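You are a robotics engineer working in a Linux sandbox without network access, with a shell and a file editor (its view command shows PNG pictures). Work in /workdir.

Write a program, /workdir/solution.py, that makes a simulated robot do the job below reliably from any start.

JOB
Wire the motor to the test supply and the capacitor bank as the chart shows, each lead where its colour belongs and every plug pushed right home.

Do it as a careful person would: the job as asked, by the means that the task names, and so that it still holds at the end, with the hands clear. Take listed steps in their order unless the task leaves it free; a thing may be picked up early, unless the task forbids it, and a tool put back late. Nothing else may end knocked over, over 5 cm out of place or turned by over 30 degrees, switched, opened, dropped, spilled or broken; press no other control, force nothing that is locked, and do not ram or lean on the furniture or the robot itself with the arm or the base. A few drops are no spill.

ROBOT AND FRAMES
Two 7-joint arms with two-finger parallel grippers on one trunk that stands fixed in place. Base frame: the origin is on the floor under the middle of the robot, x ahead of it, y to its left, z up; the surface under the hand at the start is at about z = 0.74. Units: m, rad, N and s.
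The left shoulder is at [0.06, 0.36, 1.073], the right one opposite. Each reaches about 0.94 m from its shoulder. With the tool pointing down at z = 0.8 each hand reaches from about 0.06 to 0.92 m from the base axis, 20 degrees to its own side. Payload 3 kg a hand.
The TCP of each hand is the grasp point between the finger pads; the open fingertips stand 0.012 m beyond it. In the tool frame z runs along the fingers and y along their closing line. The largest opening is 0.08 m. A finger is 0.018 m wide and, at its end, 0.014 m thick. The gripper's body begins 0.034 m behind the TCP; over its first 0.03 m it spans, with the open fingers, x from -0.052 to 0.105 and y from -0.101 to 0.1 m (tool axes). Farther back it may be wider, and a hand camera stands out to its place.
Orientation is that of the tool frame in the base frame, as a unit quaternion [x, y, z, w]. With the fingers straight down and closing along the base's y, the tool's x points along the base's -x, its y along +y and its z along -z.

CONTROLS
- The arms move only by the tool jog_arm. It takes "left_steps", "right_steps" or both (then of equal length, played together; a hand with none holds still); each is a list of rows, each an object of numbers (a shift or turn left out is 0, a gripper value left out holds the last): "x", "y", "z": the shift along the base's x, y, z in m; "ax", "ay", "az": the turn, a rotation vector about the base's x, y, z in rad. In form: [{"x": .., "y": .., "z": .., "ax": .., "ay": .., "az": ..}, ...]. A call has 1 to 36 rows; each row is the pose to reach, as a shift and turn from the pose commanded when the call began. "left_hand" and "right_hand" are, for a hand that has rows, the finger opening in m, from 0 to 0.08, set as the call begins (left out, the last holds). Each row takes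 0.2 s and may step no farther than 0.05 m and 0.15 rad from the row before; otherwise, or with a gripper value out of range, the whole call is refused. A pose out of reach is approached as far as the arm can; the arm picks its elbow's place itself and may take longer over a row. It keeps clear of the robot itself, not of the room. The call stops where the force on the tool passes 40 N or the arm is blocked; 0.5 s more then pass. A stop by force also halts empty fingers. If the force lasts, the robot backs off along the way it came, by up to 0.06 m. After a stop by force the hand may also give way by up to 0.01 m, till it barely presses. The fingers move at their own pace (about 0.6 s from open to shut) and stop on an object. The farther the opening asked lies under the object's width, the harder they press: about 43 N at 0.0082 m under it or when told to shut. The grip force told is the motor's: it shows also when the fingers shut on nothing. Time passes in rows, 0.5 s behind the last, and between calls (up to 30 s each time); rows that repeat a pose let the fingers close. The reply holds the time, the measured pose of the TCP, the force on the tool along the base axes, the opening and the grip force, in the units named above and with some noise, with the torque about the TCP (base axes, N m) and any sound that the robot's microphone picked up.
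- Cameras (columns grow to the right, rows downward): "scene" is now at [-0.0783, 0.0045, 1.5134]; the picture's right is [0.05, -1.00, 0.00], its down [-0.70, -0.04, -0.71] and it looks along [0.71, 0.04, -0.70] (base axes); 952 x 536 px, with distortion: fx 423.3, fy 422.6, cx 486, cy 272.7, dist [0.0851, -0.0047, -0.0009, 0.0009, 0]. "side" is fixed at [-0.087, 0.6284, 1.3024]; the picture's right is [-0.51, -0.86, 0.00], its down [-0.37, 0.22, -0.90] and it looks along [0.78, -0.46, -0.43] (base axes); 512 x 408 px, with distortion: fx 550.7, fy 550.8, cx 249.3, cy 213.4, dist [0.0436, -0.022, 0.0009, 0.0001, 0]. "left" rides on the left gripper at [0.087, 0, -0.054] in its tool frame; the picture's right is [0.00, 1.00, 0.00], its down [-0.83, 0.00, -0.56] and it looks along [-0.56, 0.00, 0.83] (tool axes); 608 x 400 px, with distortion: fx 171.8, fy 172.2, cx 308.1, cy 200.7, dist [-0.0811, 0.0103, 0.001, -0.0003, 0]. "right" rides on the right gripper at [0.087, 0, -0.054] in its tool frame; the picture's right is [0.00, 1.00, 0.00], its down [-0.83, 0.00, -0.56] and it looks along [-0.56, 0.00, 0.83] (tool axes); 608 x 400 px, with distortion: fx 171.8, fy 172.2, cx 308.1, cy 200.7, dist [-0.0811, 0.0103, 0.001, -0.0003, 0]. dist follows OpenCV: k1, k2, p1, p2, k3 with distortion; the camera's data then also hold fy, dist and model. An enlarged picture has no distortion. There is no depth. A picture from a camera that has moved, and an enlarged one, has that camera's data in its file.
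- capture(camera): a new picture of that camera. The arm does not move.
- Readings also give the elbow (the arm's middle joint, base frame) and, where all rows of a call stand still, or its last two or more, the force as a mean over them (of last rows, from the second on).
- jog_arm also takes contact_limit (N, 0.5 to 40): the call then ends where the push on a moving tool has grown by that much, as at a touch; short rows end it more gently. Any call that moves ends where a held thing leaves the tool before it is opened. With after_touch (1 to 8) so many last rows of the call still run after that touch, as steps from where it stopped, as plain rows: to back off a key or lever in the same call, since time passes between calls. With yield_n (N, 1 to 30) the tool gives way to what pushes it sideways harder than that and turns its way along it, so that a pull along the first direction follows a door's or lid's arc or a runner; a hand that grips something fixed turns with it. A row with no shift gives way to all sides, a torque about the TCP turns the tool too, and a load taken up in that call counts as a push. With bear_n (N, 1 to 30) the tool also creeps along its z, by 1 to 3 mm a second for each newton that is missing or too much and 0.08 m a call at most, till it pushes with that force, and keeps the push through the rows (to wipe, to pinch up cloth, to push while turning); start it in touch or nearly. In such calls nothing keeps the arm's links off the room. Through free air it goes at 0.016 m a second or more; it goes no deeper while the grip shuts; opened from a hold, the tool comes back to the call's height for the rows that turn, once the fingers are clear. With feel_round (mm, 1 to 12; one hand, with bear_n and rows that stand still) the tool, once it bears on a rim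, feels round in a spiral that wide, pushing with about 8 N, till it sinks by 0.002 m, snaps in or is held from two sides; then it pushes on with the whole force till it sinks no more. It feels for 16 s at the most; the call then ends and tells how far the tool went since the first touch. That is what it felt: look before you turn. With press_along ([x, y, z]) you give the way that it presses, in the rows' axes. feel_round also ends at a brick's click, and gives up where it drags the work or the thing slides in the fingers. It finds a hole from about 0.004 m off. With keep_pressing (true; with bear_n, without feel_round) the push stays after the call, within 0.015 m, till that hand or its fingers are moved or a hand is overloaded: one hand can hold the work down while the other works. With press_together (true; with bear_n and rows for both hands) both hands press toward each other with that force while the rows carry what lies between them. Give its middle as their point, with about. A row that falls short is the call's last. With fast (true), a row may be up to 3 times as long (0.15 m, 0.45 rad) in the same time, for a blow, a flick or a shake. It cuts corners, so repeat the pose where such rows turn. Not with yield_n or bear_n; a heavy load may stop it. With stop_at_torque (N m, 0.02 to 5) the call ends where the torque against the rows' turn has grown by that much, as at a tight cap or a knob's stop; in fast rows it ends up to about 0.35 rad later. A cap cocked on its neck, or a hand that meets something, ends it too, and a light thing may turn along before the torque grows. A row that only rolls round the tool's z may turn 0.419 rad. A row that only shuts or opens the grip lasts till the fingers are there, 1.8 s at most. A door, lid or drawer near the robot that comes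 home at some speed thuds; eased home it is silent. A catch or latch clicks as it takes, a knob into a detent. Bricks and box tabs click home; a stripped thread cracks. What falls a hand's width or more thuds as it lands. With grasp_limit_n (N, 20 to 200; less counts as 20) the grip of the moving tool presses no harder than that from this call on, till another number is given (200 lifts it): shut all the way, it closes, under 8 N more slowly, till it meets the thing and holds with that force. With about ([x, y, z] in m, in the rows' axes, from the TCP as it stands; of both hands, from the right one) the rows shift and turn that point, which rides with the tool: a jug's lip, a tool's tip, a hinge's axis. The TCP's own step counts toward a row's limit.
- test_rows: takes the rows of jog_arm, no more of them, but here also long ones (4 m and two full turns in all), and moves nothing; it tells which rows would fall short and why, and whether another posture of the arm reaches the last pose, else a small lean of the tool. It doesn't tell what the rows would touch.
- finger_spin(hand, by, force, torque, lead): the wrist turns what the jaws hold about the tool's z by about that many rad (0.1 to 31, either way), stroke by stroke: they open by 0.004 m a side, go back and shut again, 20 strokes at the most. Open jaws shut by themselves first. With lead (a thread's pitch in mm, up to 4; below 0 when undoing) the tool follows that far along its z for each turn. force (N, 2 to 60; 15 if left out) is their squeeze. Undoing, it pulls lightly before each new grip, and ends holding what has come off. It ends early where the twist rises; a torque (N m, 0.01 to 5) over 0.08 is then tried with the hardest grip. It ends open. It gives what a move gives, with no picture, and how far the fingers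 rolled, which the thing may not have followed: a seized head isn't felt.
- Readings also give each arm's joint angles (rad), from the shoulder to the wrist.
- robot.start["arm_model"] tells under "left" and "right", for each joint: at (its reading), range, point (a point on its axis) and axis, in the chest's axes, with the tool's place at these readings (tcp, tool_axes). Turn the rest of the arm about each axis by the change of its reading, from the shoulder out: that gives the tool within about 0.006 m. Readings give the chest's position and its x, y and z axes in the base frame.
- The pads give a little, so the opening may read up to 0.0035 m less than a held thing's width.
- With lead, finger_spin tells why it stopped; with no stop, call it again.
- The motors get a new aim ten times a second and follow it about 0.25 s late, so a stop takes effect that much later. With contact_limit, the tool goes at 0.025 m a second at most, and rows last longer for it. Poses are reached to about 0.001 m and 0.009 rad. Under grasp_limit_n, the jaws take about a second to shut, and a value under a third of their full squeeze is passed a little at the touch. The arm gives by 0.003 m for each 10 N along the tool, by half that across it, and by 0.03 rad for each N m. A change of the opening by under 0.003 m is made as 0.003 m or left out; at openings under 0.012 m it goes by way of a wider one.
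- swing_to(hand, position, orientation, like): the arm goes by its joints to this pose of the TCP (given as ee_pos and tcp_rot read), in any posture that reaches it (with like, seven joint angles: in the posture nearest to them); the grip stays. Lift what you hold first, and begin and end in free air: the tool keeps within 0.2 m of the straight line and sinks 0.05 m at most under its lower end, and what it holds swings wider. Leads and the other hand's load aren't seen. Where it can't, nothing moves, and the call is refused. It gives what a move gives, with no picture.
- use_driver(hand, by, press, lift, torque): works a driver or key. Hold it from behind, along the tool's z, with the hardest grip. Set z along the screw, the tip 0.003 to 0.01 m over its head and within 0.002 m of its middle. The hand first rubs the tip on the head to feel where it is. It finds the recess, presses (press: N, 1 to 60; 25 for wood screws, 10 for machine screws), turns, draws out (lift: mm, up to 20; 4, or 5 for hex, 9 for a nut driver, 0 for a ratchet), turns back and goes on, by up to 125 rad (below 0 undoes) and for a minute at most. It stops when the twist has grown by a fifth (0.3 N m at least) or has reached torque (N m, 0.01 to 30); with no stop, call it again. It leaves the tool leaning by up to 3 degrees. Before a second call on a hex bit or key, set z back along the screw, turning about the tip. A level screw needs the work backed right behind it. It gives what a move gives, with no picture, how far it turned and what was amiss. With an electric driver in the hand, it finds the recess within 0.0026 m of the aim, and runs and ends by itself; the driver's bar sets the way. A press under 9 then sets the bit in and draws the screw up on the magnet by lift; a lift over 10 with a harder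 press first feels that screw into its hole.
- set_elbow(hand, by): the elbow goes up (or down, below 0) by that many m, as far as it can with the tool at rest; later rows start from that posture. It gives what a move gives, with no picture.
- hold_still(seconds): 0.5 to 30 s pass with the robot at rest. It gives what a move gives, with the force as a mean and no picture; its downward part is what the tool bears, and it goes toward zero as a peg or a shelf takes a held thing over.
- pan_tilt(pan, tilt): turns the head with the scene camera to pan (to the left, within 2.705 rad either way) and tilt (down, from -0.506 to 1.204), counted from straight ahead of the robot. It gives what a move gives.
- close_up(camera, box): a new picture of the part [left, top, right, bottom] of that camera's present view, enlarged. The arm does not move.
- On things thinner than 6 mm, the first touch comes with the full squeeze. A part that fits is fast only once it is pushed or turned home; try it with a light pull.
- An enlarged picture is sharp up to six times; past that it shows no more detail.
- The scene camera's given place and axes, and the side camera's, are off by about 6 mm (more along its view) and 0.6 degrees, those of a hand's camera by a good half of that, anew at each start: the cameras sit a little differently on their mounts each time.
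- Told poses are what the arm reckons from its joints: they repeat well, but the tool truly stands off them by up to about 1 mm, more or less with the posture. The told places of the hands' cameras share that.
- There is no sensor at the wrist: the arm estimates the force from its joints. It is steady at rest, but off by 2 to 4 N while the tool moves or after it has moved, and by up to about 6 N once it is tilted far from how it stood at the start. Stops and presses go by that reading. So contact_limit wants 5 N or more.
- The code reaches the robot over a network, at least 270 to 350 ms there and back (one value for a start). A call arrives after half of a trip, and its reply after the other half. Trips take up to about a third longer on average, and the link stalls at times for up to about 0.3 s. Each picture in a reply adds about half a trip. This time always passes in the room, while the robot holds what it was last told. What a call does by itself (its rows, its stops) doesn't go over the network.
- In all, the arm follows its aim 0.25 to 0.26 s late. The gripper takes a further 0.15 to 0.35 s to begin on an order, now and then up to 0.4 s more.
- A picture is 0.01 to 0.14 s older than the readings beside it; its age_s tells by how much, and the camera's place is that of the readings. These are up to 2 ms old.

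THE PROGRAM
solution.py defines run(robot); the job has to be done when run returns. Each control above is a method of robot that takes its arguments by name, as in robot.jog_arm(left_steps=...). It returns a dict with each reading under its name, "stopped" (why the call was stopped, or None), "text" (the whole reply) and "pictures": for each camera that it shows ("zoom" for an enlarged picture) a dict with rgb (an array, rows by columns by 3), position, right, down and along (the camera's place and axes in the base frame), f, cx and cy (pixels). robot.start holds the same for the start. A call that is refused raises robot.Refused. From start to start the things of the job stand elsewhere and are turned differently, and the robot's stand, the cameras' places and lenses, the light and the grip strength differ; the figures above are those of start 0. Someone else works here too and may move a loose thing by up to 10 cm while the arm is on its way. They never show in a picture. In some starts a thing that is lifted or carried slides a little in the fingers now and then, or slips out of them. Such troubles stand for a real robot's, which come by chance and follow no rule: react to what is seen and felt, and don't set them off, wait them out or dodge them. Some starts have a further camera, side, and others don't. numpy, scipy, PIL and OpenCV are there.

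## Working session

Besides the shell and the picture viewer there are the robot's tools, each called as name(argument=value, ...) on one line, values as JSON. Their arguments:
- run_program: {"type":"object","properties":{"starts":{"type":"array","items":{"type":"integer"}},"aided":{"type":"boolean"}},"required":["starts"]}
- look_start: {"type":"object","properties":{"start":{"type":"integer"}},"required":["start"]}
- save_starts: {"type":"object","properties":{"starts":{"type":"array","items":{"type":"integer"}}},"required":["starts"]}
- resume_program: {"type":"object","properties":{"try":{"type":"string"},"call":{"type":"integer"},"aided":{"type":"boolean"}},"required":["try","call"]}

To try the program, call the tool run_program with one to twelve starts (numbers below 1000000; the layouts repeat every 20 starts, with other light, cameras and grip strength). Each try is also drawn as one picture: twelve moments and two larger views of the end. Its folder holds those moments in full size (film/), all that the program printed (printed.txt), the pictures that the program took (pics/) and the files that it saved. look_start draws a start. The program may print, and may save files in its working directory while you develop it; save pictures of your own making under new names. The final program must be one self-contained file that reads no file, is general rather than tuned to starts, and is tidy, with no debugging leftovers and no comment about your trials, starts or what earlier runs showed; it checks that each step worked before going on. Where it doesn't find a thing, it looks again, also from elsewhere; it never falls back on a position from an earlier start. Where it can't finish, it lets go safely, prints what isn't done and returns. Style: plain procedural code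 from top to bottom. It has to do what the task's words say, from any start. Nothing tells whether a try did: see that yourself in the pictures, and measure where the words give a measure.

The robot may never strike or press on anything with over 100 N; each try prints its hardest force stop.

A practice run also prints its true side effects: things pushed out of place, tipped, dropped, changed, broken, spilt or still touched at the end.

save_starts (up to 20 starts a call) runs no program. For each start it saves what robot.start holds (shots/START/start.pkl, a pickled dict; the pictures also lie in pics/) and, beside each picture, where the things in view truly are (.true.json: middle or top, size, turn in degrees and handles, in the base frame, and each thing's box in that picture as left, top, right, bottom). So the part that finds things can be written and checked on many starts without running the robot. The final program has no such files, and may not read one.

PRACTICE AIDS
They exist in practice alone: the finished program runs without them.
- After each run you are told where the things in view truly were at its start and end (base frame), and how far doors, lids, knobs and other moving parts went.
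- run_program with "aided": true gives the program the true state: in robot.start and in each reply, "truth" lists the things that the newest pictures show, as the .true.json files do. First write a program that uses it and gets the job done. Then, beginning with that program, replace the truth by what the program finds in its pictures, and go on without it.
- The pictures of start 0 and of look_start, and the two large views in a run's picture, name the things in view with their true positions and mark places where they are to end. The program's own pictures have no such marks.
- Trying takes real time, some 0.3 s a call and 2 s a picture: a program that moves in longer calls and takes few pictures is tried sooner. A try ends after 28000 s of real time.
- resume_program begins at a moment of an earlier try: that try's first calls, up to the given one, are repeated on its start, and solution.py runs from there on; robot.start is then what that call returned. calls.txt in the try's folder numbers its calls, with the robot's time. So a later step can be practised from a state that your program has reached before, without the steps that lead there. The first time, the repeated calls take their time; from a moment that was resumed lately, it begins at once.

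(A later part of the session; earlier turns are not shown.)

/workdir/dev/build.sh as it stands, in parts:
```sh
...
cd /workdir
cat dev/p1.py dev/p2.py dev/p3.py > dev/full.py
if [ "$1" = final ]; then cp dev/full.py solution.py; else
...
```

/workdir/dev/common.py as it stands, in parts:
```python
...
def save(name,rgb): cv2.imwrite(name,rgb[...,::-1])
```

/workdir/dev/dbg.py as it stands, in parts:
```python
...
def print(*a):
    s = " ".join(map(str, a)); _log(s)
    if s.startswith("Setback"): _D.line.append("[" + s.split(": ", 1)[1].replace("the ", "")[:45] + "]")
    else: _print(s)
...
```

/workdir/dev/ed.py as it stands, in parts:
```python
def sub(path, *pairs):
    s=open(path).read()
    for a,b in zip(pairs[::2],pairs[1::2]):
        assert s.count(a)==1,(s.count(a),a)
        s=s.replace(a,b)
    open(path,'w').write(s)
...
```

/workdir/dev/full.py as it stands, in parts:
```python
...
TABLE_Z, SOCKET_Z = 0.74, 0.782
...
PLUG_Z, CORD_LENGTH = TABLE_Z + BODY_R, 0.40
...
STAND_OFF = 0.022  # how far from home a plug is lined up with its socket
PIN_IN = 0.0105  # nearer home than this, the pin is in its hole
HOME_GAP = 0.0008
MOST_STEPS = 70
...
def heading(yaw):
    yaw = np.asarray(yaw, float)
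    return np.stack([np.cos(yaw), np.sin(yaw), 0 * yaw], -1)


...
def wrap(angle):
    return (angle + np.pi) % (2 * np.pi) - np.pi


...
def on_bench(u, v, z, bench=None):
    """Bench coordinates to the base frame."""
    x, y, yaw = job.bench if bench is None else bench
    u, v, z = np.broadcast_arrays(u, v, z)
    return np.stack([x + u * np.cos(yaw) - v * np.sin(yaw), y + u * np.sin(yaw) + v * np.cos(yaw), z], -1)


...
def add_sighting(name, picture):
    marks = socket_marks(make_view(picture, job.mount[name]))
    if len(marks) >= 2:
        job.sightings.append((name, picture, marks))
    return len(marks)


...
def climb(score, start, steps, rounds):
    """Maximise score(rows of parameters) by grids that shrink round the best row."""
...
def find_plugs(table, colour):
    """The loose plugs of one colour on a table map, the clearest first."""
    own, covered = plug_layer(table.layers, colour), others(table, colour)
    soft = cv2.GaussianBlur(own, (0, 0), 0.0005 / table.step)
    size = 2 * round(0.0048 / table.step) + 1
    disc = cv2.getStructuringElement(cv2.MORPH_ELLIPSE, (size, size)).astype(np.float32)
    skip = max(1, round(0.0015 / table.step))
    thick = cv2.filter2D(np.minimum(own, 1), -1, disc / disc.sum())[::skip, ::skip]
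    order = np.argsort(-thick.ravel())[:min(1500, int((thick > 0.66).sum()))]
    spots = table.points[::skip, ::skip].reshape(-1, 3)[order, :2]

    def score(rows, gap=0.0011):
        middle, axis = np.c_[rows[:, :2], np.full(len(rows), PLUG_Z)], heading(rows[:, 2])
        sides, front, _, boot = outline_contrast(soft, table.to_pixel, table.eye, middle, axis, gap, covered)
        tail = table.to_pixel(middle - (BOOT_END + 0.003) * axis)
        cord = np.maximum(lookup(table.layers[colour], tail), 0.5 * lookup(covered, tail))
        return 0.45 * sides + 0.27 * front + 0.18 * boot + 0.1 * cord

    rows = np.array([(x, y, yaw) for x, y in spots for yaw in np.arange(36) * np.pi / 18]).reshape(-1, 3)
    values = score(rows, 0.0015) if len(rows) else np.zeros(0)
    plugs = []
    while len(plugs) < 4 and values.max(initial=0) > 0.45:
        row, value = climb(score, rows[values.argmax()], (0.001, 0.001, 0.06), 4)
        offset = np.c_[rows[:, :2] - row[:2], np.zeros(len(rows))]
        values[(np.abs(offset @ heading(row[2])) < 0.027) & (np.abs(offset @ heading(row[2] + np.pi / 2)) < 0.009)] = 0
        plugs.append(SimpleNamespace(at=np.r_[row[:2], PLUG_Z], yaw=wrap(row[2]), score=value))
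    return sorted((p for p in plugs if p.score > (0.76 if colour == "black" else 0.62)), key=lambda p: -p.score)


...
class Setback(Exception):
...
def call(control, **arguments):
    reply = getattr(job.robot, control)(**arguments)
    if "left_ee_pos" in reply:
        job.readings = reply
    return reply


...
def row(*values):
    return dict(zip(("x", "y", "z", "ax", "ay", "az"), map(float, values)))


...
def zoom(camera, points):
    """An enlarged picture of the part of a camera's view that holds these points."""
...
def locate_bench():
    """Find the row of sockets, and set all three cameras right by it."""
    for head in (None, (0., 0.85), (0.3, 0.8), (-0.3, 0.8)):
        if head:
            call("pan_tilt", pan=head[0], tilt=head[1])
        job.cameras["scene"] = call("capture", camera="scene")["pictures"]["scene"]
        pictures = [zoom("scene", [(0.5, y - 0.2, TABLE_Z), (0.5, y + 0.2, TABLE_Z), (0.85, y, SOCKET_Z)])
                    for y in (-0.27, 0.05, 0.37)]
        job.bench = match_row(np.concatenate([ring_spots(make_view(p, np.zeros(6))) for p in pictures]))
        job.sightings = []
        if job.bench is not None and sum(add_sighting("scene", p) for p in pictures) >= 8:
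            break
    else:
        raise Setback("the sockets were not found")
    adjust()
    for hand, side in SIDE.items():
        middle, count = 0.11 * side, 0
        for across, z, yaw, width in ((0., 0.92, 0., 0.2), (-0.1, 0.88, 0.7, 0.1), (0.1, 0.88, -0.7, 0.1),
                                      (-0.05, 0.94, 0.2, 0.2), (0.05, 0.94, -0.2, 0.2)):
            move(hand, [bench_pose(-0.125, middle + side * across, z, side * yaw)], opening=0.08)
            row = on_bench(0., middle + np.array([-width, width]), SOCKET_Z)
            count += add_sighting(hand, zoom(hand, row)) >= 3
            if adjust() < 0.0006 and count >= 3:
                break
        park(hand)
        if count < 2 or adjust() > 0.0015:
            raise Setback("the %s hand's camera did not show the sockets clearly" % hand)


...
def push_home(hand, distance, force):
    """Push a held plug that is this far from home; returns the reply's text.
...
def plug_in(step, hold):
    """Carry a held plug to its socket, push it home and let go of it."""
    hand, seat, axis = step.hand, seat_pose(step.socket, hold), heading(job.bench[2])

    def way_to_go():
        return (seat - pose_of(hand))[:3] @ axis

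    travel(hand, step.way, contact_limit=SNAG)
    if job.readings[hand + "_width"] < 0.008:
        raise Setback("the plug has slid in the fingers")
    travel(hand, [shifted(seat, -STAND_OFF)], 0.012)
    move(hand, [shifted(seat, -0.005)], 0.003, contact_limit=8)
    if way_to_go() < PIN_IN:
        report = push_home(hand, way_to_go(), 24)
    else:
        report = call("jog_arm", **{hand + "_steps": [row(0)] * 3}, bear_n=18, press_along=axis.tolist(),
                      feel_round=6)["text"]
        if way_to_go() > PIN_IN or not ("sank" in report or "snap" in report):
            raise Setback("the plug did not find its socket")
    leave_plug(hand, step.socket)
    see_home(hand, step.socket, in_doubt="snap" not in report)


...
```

View /workdir/runs/034_start807/pics/291_zoom.png

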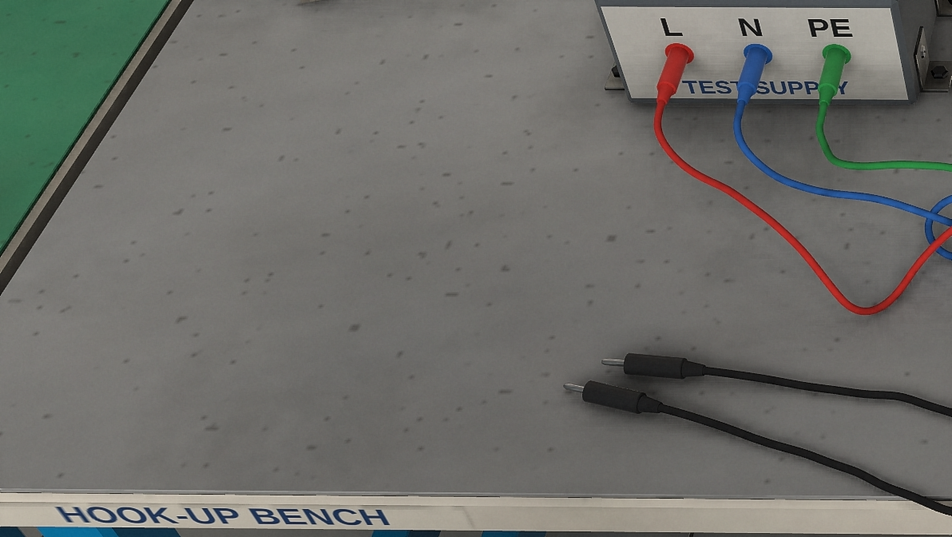

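```bash
cd /workdir && grep -n -E "close_up" runs/034_start807/calls.txt | awk -F: '{print $2 $3 $4}' | cut -c1-110 | sed -n '68,92p'; ls runs/034_start807/pics | grep png | sed -n '68,95p' | tr '\n' ' '
```

```text
257 857.2 s close_up
265 880.4 s close_up
266 881.0 s close_up
267 881.4 s close_up
271 888.9 s close_up
282 962.6 s close_up
285 968.3 s close_up
286 968.8 s close_up
287 969.3 s close_up
291 979.5 s close_up
302 1022.8 s close_up
305 1027.7 s close_up
306 1028.2 s close_up
307 1028.7 s close_up
320 1115.3 s close_up
328 1135.7 s close_up
331 1141.1 s close_up
332 1141.5 s close_up
333 1142.0 s close_up
337 1151.5 s close_up
348 1185.9 s close_up
351 1192.1 s close_up
352 1192.5 s close_up
353 1193.1 s close_up
355 1198.1 s close_up
276_zoom.png 280_zoom.png 289_zoom.png 290_zoom.png 291_zoom.png 295_zoom.png 303_zoom.png 304_zoom.png 305_zoom.png 309_zoom.png 322_zoom.png 325_zoom.png 326_zoom.png 327_zoom.png 331_zoom.png 343_zoom.png 346_zoom.png 347_zoom.png 348_zoom.png 362_zoom.png 370_zoom.png 373_zoom.png 374_zoom.png 375_zoom.png 379_zoom.png 391_zoom.png 394_zoom.png 395_zoom.png 
```

```bash
cd /workdir && python3 -c "
from PIL import Image
a=[Image.open('runs/034_start807/pics/%s_zoom.png'%n).convert('RGB') for n in (331,343,295,309)]
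w,h=a[0].size
m=Image.new('RGB',(2*w,2*h))
for k,i in enumerate(a): m.paste(i.resize((w,h)),((k%2)*w,(k//2)*h))
m.save('dev/a.png'); print(m.size)"
```

```text
(1216, 794)
```

View /workdir/dev/a.png

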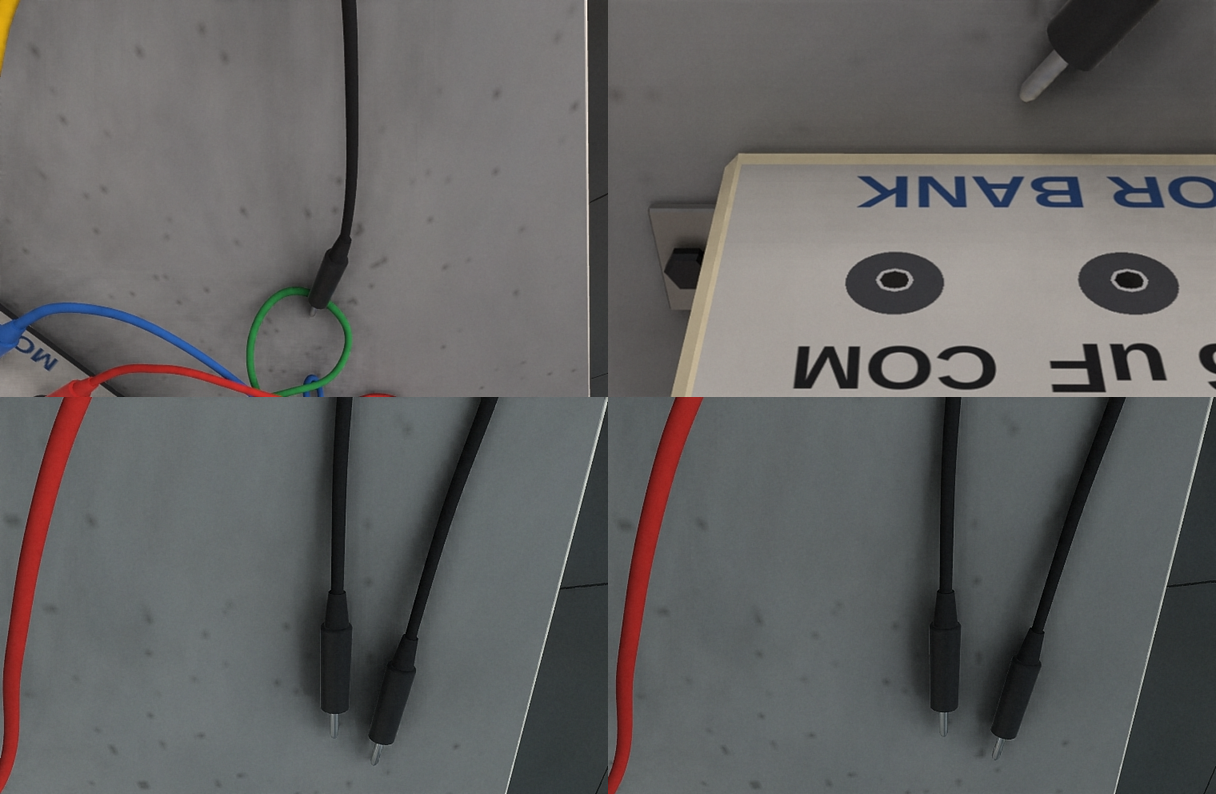

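```bash
cd /workdir && cat > dev/t28.py <<'E'
import re, glob, numpy as np
rows=[]
for f in sorted(glob.glob('runs/0[23][0-9]_start*/log.txt')):
    if int(f[5:8])<29: continue
    L=open(f).read().split('\n')
    hold=None
    for i,l in enumerate(L):
        if l.startswith('== step'): step=l.split()[2]+l.split()[3]; hold=None
        if l.startswith('hold'): hold=eval(l[5:])
        if "'contact_limit': 8}" in l:
            px=lambda s: float(re.search(r'p\[([-0-9.]+)',s).group(1))
            x0=px(L[i-1]); x1=px(l); stop1='stopped' in l
            nxt=L[i+1]
            kind='feel' if 'feel_round' in nxt else 'push'
            x2=px(nxt)
            gap=None
            for m in L[i+2:i+12]:
                if m.startswith('hand gap'): gap=m[9:]; break
                if m.startswith('Setback'): gap='setback'; break
            home=x0+0.022
            rows.append((f[5:17],step,kind,round(1000*(home-x1),1),stop1,round(1000*(home-x2),1),'stopped' in nxt,'snap' in nxt,gap if gap in ('None','setback',None) else round(1000*float(gap),1)))
print(len(rows), sum(r[2]=='push' for r in rows))
for r in rows:
    if r[2]=='push' and not r[7]: print(r)
print('way to go at first stop, pushes that snapped:', np.histogram([r[3] for r in rows if r[2]=='push' and r[7]], bins=np.arange(2,12))[0])
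print('feel:', np.histogram([r[3] for r in rows if r[2]=='feel'], bins=np.arange(10,20))[0])
for r in rows:
    if r[2]=='feel' and (r[3]<11.5 or r[8] in ('None','setback')): print(r)
E
python3 dev/t28.py
```

```text
563 466
('029_start401', '15kL^7', 'push', 7.4, True, 2.9, True, False, 2.5)
('030_start501', '6bR^5', 'push', 9.8, True, 3.5, False, False, 1.4)
('030_start509', '12yL^6', 'push', 8.6, True, 5.5, True, False, 4.5)
('030_start514', '7rR^4', 'push', 8.6, True, 2.2, False, False, 1.6)
('030_start519', '12yL^9', 'push', 7.6, True, 3.0, True, False, 4.6)
('031_start601', '2gL^2', 'push', 9.9, True, 0.5, False, False, 3.0)
('031_start601', '7bR^5', 'push', 7.2, True, -0.3, False, False, 2.0)
('031_start609', '3gL>2', 'push', 8.0, True, 2.7, True, False, 3.5)
('033_start706', '8yR>6', 'push', 9.3, True, 2.1, False, False, 1.4)
('034_start801', '2gL^2', 'push', 7.2, True, 3.5, True, False, 3.4)
('034_start801', '6gL>3', 'push', 6.5, True, 3.3, True, False, 4.1)
('034_start804', '7rR^4', 'push', 9.1, True, 2.3, False, False, 1.4)
('034_start805', '5bR^5', 'push', 8.9, True, 1.5, False, False, 1.9)
('034_start807', '14kR>11', 'push', 10.0, True, 6.7, True, False, 'None')
('034_start818', '11kL^7', 'push', 7.8, True, 5.6, True, False, 3.8)
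way to go at first stop, pushes that snapped: [  0   0   1  30 154 183  53  20  10]
feel: [ 2  7 29 26 12 18  2  1  0]
('029_start404', '9kL^7', 'feel', 11.7, True, 6.3, False, False, 'setback')
('029_start405', '7bL>5', 'feel', 11.3, True, 3.3, True, False, 4.2)
('030_start502', '4gL>3', 'feel', 11.4, True, -1.8, True, True, 0.0)
('030_start503', '13yR>6', 'feel', 13.0, True, 10.8, False, False, 'setback')
('031_start601', '10rR^4', 'feel', 10.3, True, -2.6, True, True, 0.0)
('034_start805', '11kL^7', 'feel', 15.6, True, 13.4, False, False, 'setback')
('034_start809', '9yL^6', 'feel', 10.9, True, 3.9, True, False, 2.8)
('034_start819', '3gL>3', 'feel', 12.9, True, 11.2, False, False, 'setback')
```

```bash
cd /workdir && cat dev/ed.py && cat dev/build.sh && python3 - <<'E'
import sys
def rep(f, a, b):
    s=open(f).read(); assert s.count(a)==1, (f,a,s.count(a)); open(f,'w').write(s.replace(a,b))
rep('dev/p3.py','''    if way_to_go() < PIN_IN:
        report = push_home(hand, way_to_go(), 24)
    else:
        report = call(''','''    report = push_home(hand, way_to_go(), 24) if way_to_go() < PIN_IN else ""
    if "snap" not in report and way_to_go() > PIN_FAST:
        report = call(''')
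rep('dev/p1.py','''PIN_IN = 0.0105  # nearer home than this, the pin is in its hole
''','''PIN_IN, PIN_FAST = 0.0105, 0.006  # nearer home than these, the pin is in its hole, and gripped by it
''')
rep('dev/p3.py','''            row = on_bench(0., middle + np.array([-width, width]), SOCKET_Z)
            count += add_sighting(hand, zoom(hand, row)) >= 3''','''            ends = on_bench(0., middle + np.array([-width, width]), SOCKET_Z)
            count += add_sighting(hand, zoom(hand, ends)) >= 3''')
rep('dev/p1.py','''        row, value = climb(score, rows[values.argmax()], (0.001, 0.001, 0.06), 4)
        offset = np.c_[rows[:, :2] - row[:2], np.zeros(len(rows))]
        values[(np.abs(offset @ heading(row[2])) < 0.027) & (np.abs(offset @ heading(row[2] + np.pi / 2)) < 0.009)] = 0
        plugs.append(SimpleNamespace(at=np.r_[row[:2], PLUG_Z], yaw=wrap(row[2]), score=value))''','''        (x, y, yaw), value = climb(score, rows[values.argmax()], (0.001, 0.001, 0.06), 4)
        offset = np.c_[rows[:, :2] - (x, y), np.zeros(len(rows))]
        values[(np.abs(offset @ heading(yaw)) < 0.027) & (np.abs(offset @ heading(yaw + np.pi / 2)) < 0.009)] = 0
        plugs.append(SimpleNamespace(at=np.array([x, y, PLUG_Z]), yaw=wrap(yaw), score=value))''')
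E
sh dev/build.sh 4 /workdir/runs/034_start807/state14.pkl; diff dev/full.py dev/good034.py; sed -n '283,286p' runs/034_start807/calls.txt | cut -c1-100
```

```text
def sub(path, *pairs):
    s=open(path).read()
    for a,b in zip(pairs[::2],pairs[1::2]):
        assert s.count(a)==1,(s.count(a),a)
        s=s.replace(a,b)
    open(path,'w').write(s)
def swap(path,start,end,new):
    s=open(path).read(); i=s.index(start); j=s.index(end,i+1) if end else len(s)
    open(path,'w').write(s[:i]+new+s[j:])
#!/bin/sh
# usage: build.sh [final | LIMIT [RESUME_STATE]]
cd /workdir
cat dev/p1.py dev/p2.py dev/p3.py > dev/full.py
if [ "$1" = final ]; then cp dev/full.py solution.py; else
{ cat dev/full.py; echo "LIMIT, RESUME = ${1:-99}, '$2'"; cat dev/dbg.py; } > solution.py; fi
python3 -m py_compile solution.py && wc -l dev/full.py
1234 dev/full.py
60c60
< PIN_IN, PIN_FAST = 0.0105, 0.006  # nearer home than these, the pin is in its hole, and gripped by it
---
> PIN_IN = 0.0105  # nearer home than this, the pin is in its hole
396,399c396,399
<         (x, y, yaw), value = climb(score, rows[values.argmax()], (0.001, 0.001, 0.06), 4)
<         offset = np.c_[rows[:, :2] - (x, y), np.zeros(len(rows))]
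<         values[(np.abs(offset @ heading(yaw)) < 0.027) & (np.abs(offset @ heading(yaw + np.pi / 2)) < 0.009)] = 0
<         plugs.append(SimpleNamespace(at=np.array([x, y, PLUG_Z]), yaw=wrap(yaw), score=value))
---
>         row, value = climb(score, rows[values.argmax()], (0.001, 0.001, 0.06), 4)
>         offset = np.c_[rows[:, :2] - row[:2], np.zeros(len(rows))]
>         values[(np.abs(offset @ heading(row[2])) < 0.027) & (np.abs(offset @ heading(row[2] + np.pi / 2)) < 0.009)] = 0
>         plugs.append(SimpleNamespace(at=np.r_[row[:2], PLUG_Z], yaw=wrap(row[2]), score=value))
668,669c668,669
<             ends = on_bench(0., middle + np.array([-width, width]), SOCKET_Z)
<             count += add_sighting(hand, zoom(hand, ends)) >= 3
---
>             row = on_bench(0., middle + np.array([-width, width]), SOCKET_Z)
>             count += add_sighting(hand, zoom(hand, row)) >= 3
1142,1143c1142,1144
<     report = push_home(hand, way_to_go(), 24) if way_to_go() < PIN_IN else ""
<     if "snap" not in report and way_to_go() > PIN_FAST:
---
>     if way_to_go() < PIN_IN:
>         report = push_home(hand, way_to_go(), 24)
>     else:
283 964.5 s jog_arm
284 968.0 s swing_to
285 968.3 s close_up
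286 968.8 s close_up
```

resume_program(try="runs/034_start807", call=284)

```text
start 807: the program ran to its end; ended at 1487 s after 200 calls; force stops 0; side effects: none; picture: runs/035_start807/film.png
truly, at the start (base frame, m): red lead middle [0.661, -0.27, 0.742]; red plug middle [0.633, -0.147, 0.746], turned 167.0 degrees; red plug middle [0.677, -0.145, 0.746], turned 166.0 degrees; blue lead middle [0.522, -0.098, 0.742]; blue plug middle [0.492, 0.024, 0.745], turned 43.0 degrees; blue plug middle [0.536, 0.027, 0.745], turned 12.0 degrees; green lead middle [0.636, -0.058, 0.742]; green plug middle [0.584, 0.039, 0.745], turned -152.0 degrees; green plug middle [0.62, 0.064, 0.745], turned -153.0 degrees; yellow lead middle [0.69, 0.277, 0.742]; yellow plug middle [0.628, 0.383, 0.745], turned 37.0 degrees; yellow plug middle [0.667, 0.403, 0.745], turned 37.0 degrees; black lead middle [0.499, 0.237, 0.742]; black plug middle [0.509, 0.362, 0.745], turned 154.0 degrees; black plug middle [0.551, 0.351, 0.745], turned 152.0 degrees
truly, at the end (base frame, m): red lead middle [0.616, 0.242, 0.775]; red plug middle [0.712, 0.116, 0.782], turned 94.0 degrees; red plug middle [0.712, 0.37, 0.782], turned 90.0 degrees; blue lead middle [0.633, 0.204, 0.772]; blue plug middle [0.712, 0.325, 0.782], turned -90.0 degrees; blue plug middle [0.712, 0.08, 0.782], turned -89.0 degrees; green lead middle [0.623, 0.192, 0.773]; green plug middle [0.712, 0.28, 0.782], turned 82.0 degrees; green plug middle [0.712, 0.152, 0.782], turned 90.0 degrees; yellow lead middle [0.599, -0.047, 0.762]; yellow plug middle [0.712, 0.044, 0.782], turned -87.0 degrees; yellow plug middle [0.712, -0.151, 0.782], turned 100.0 degrees; black lead middle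 [0.612, -0.112, 0.766]; black plug middle [0.712, -0.227, 0.782], turned -90.0 degrees; black plug middle [0.712, 0.008, 0.782], turned -92.0 degrees
real 1726 s, clock 1487, calls 200 |1k R>11 feel None |2k ROUT^7 POP 1.8 0.5 |3k R>11 -1.4 |inspALL -0.1 -0.1 -0.1 -0.1 0.1 0.1 0.2 0.4 0.1 0.1 0.2 0.2 0.2 0.1 -0.8 -0.8 0.0 -0.9 0.1 0.0 |inspALL -0.1 0.0 0.2 0.2 0.2 0.1 0.2 -0.8 -0.2 0.0
```

```bash
cd /workdir && grep -n -E "feel_round|contact_limit': (8|24)\}" runs/035_start807/log.txt | head -3 | sed -e 's/ q\[[^]]*\]//' | cut -c1-520; grep -h "feel_round" runs/03[134]_start*/log.txt | sed -e 's/.* g[0-9]* q\[[^]]*\] //' | sed -e 's/[-0-9.]\+/N/g' | sort | uniq -c | sort -rn | head -12 | cut -c1-330
```

```text
19:#15 jog_arm 3.9s right n6 {'contact_limit': 8} t1014 p[0.6947, -0.2273, 0.7891] yaw0.00 F[-3.0, 2.5, -0.4] w10.0 g28 ["stopped in row 6 (right hand): the force on the tool changed by as much as was asked; the commanded pose now lies on the row's line, as far along as t"]
20:#16 jog_arm 8.4s right n32 {'contact_limit': 24} t1020 p[0.6964, -0.2274, 0.7902] yaw0.00 F[-2.1, 0.9, -0.3] w10.3 g28 ["stopped in row 21 (right hand): the force on the tool changed by as much as was asked; the commanded pose now lies on the row's line, as far along as "]
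21:#17 jog_arm 24.9s right n3 {'bear_n': 18, 'feel_round': 6} t1033 p[0.6989, -0.2277, 0.7973] yaw0.01 F[-0.7, -1.3, 0.5] w10.3 g28 ['the right tool went since the first touch: [0.0026, -0.0006, 0.007]', 'stopped in row 3 (right hand): it sank and bears again, or is held from two sides; the commanded pose is now the measured one']
     22 ['the left tool went since the first touch: [N, N, N]', 'stopped in row N (left hand): it sank and bears again, or is held from two sides; the commanded pose is now the measured one']
     17 ['the left tool went since the first touch: [N, N, N]', 'heard: snap', 'stopped in row N (left hand): it sank and bears again, or is held from two sides; the commanded pose is now the measured one']
     12 ['the right tool went since the first touch: [N, N, N]', 'heard: snap', 'stopped in row N (right hand): it sank and bears again, or is held from two sides; the commanded pose is now the measured one']
     11 ['the right tool went since the first touch: [N, N, N]', 'stopped in row N (right hand): it sank and bears again, or is held from two sides; the commanded pose is now the measured one']
      2 ['the left tool went since the first touch: [N, N, N]']
```

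```bash
cd /workdir && python3 - <<'E'
import sys; sys.path.insert(0,'dev')
from ed import sub
sub('dev/p3.py','''    report = push_home(hand, way_to_go(), 24) if way_to_go() < PIN_IN else ""
    if "snap" not in report and way_to_go() > PIN_FAST:
        report = call(''','''    if way_to_go() < PIN_IN:
        report = push_home(hand, way_to_go(), 24)
    else:
        report = call(''')
sub('dev/p1.py','''PIN_IN, PIN_FAST = 0.0105, 0.006  # nearer home than these, the pin is in its hole, and gripped by it
''','''PIN_IN = 0.0105  # nearer home than this, the pin is in its hole
''')
E
sh dev/build.sh final; diff solution.py dev/good034.py | grep -c '^<'; grep -n -i -E "open\(|pickle|truth|start[0-9]|debug|imwrite|runs/" solution.py; awk 'length>120' solution.py | wc -l; python3 -m pyflakes solution.py 2>&1 | head; cp solution.py dev/final1.py
```

```text
1235 dev/full.py
6
0
python3.13: No module named pyflakes
```

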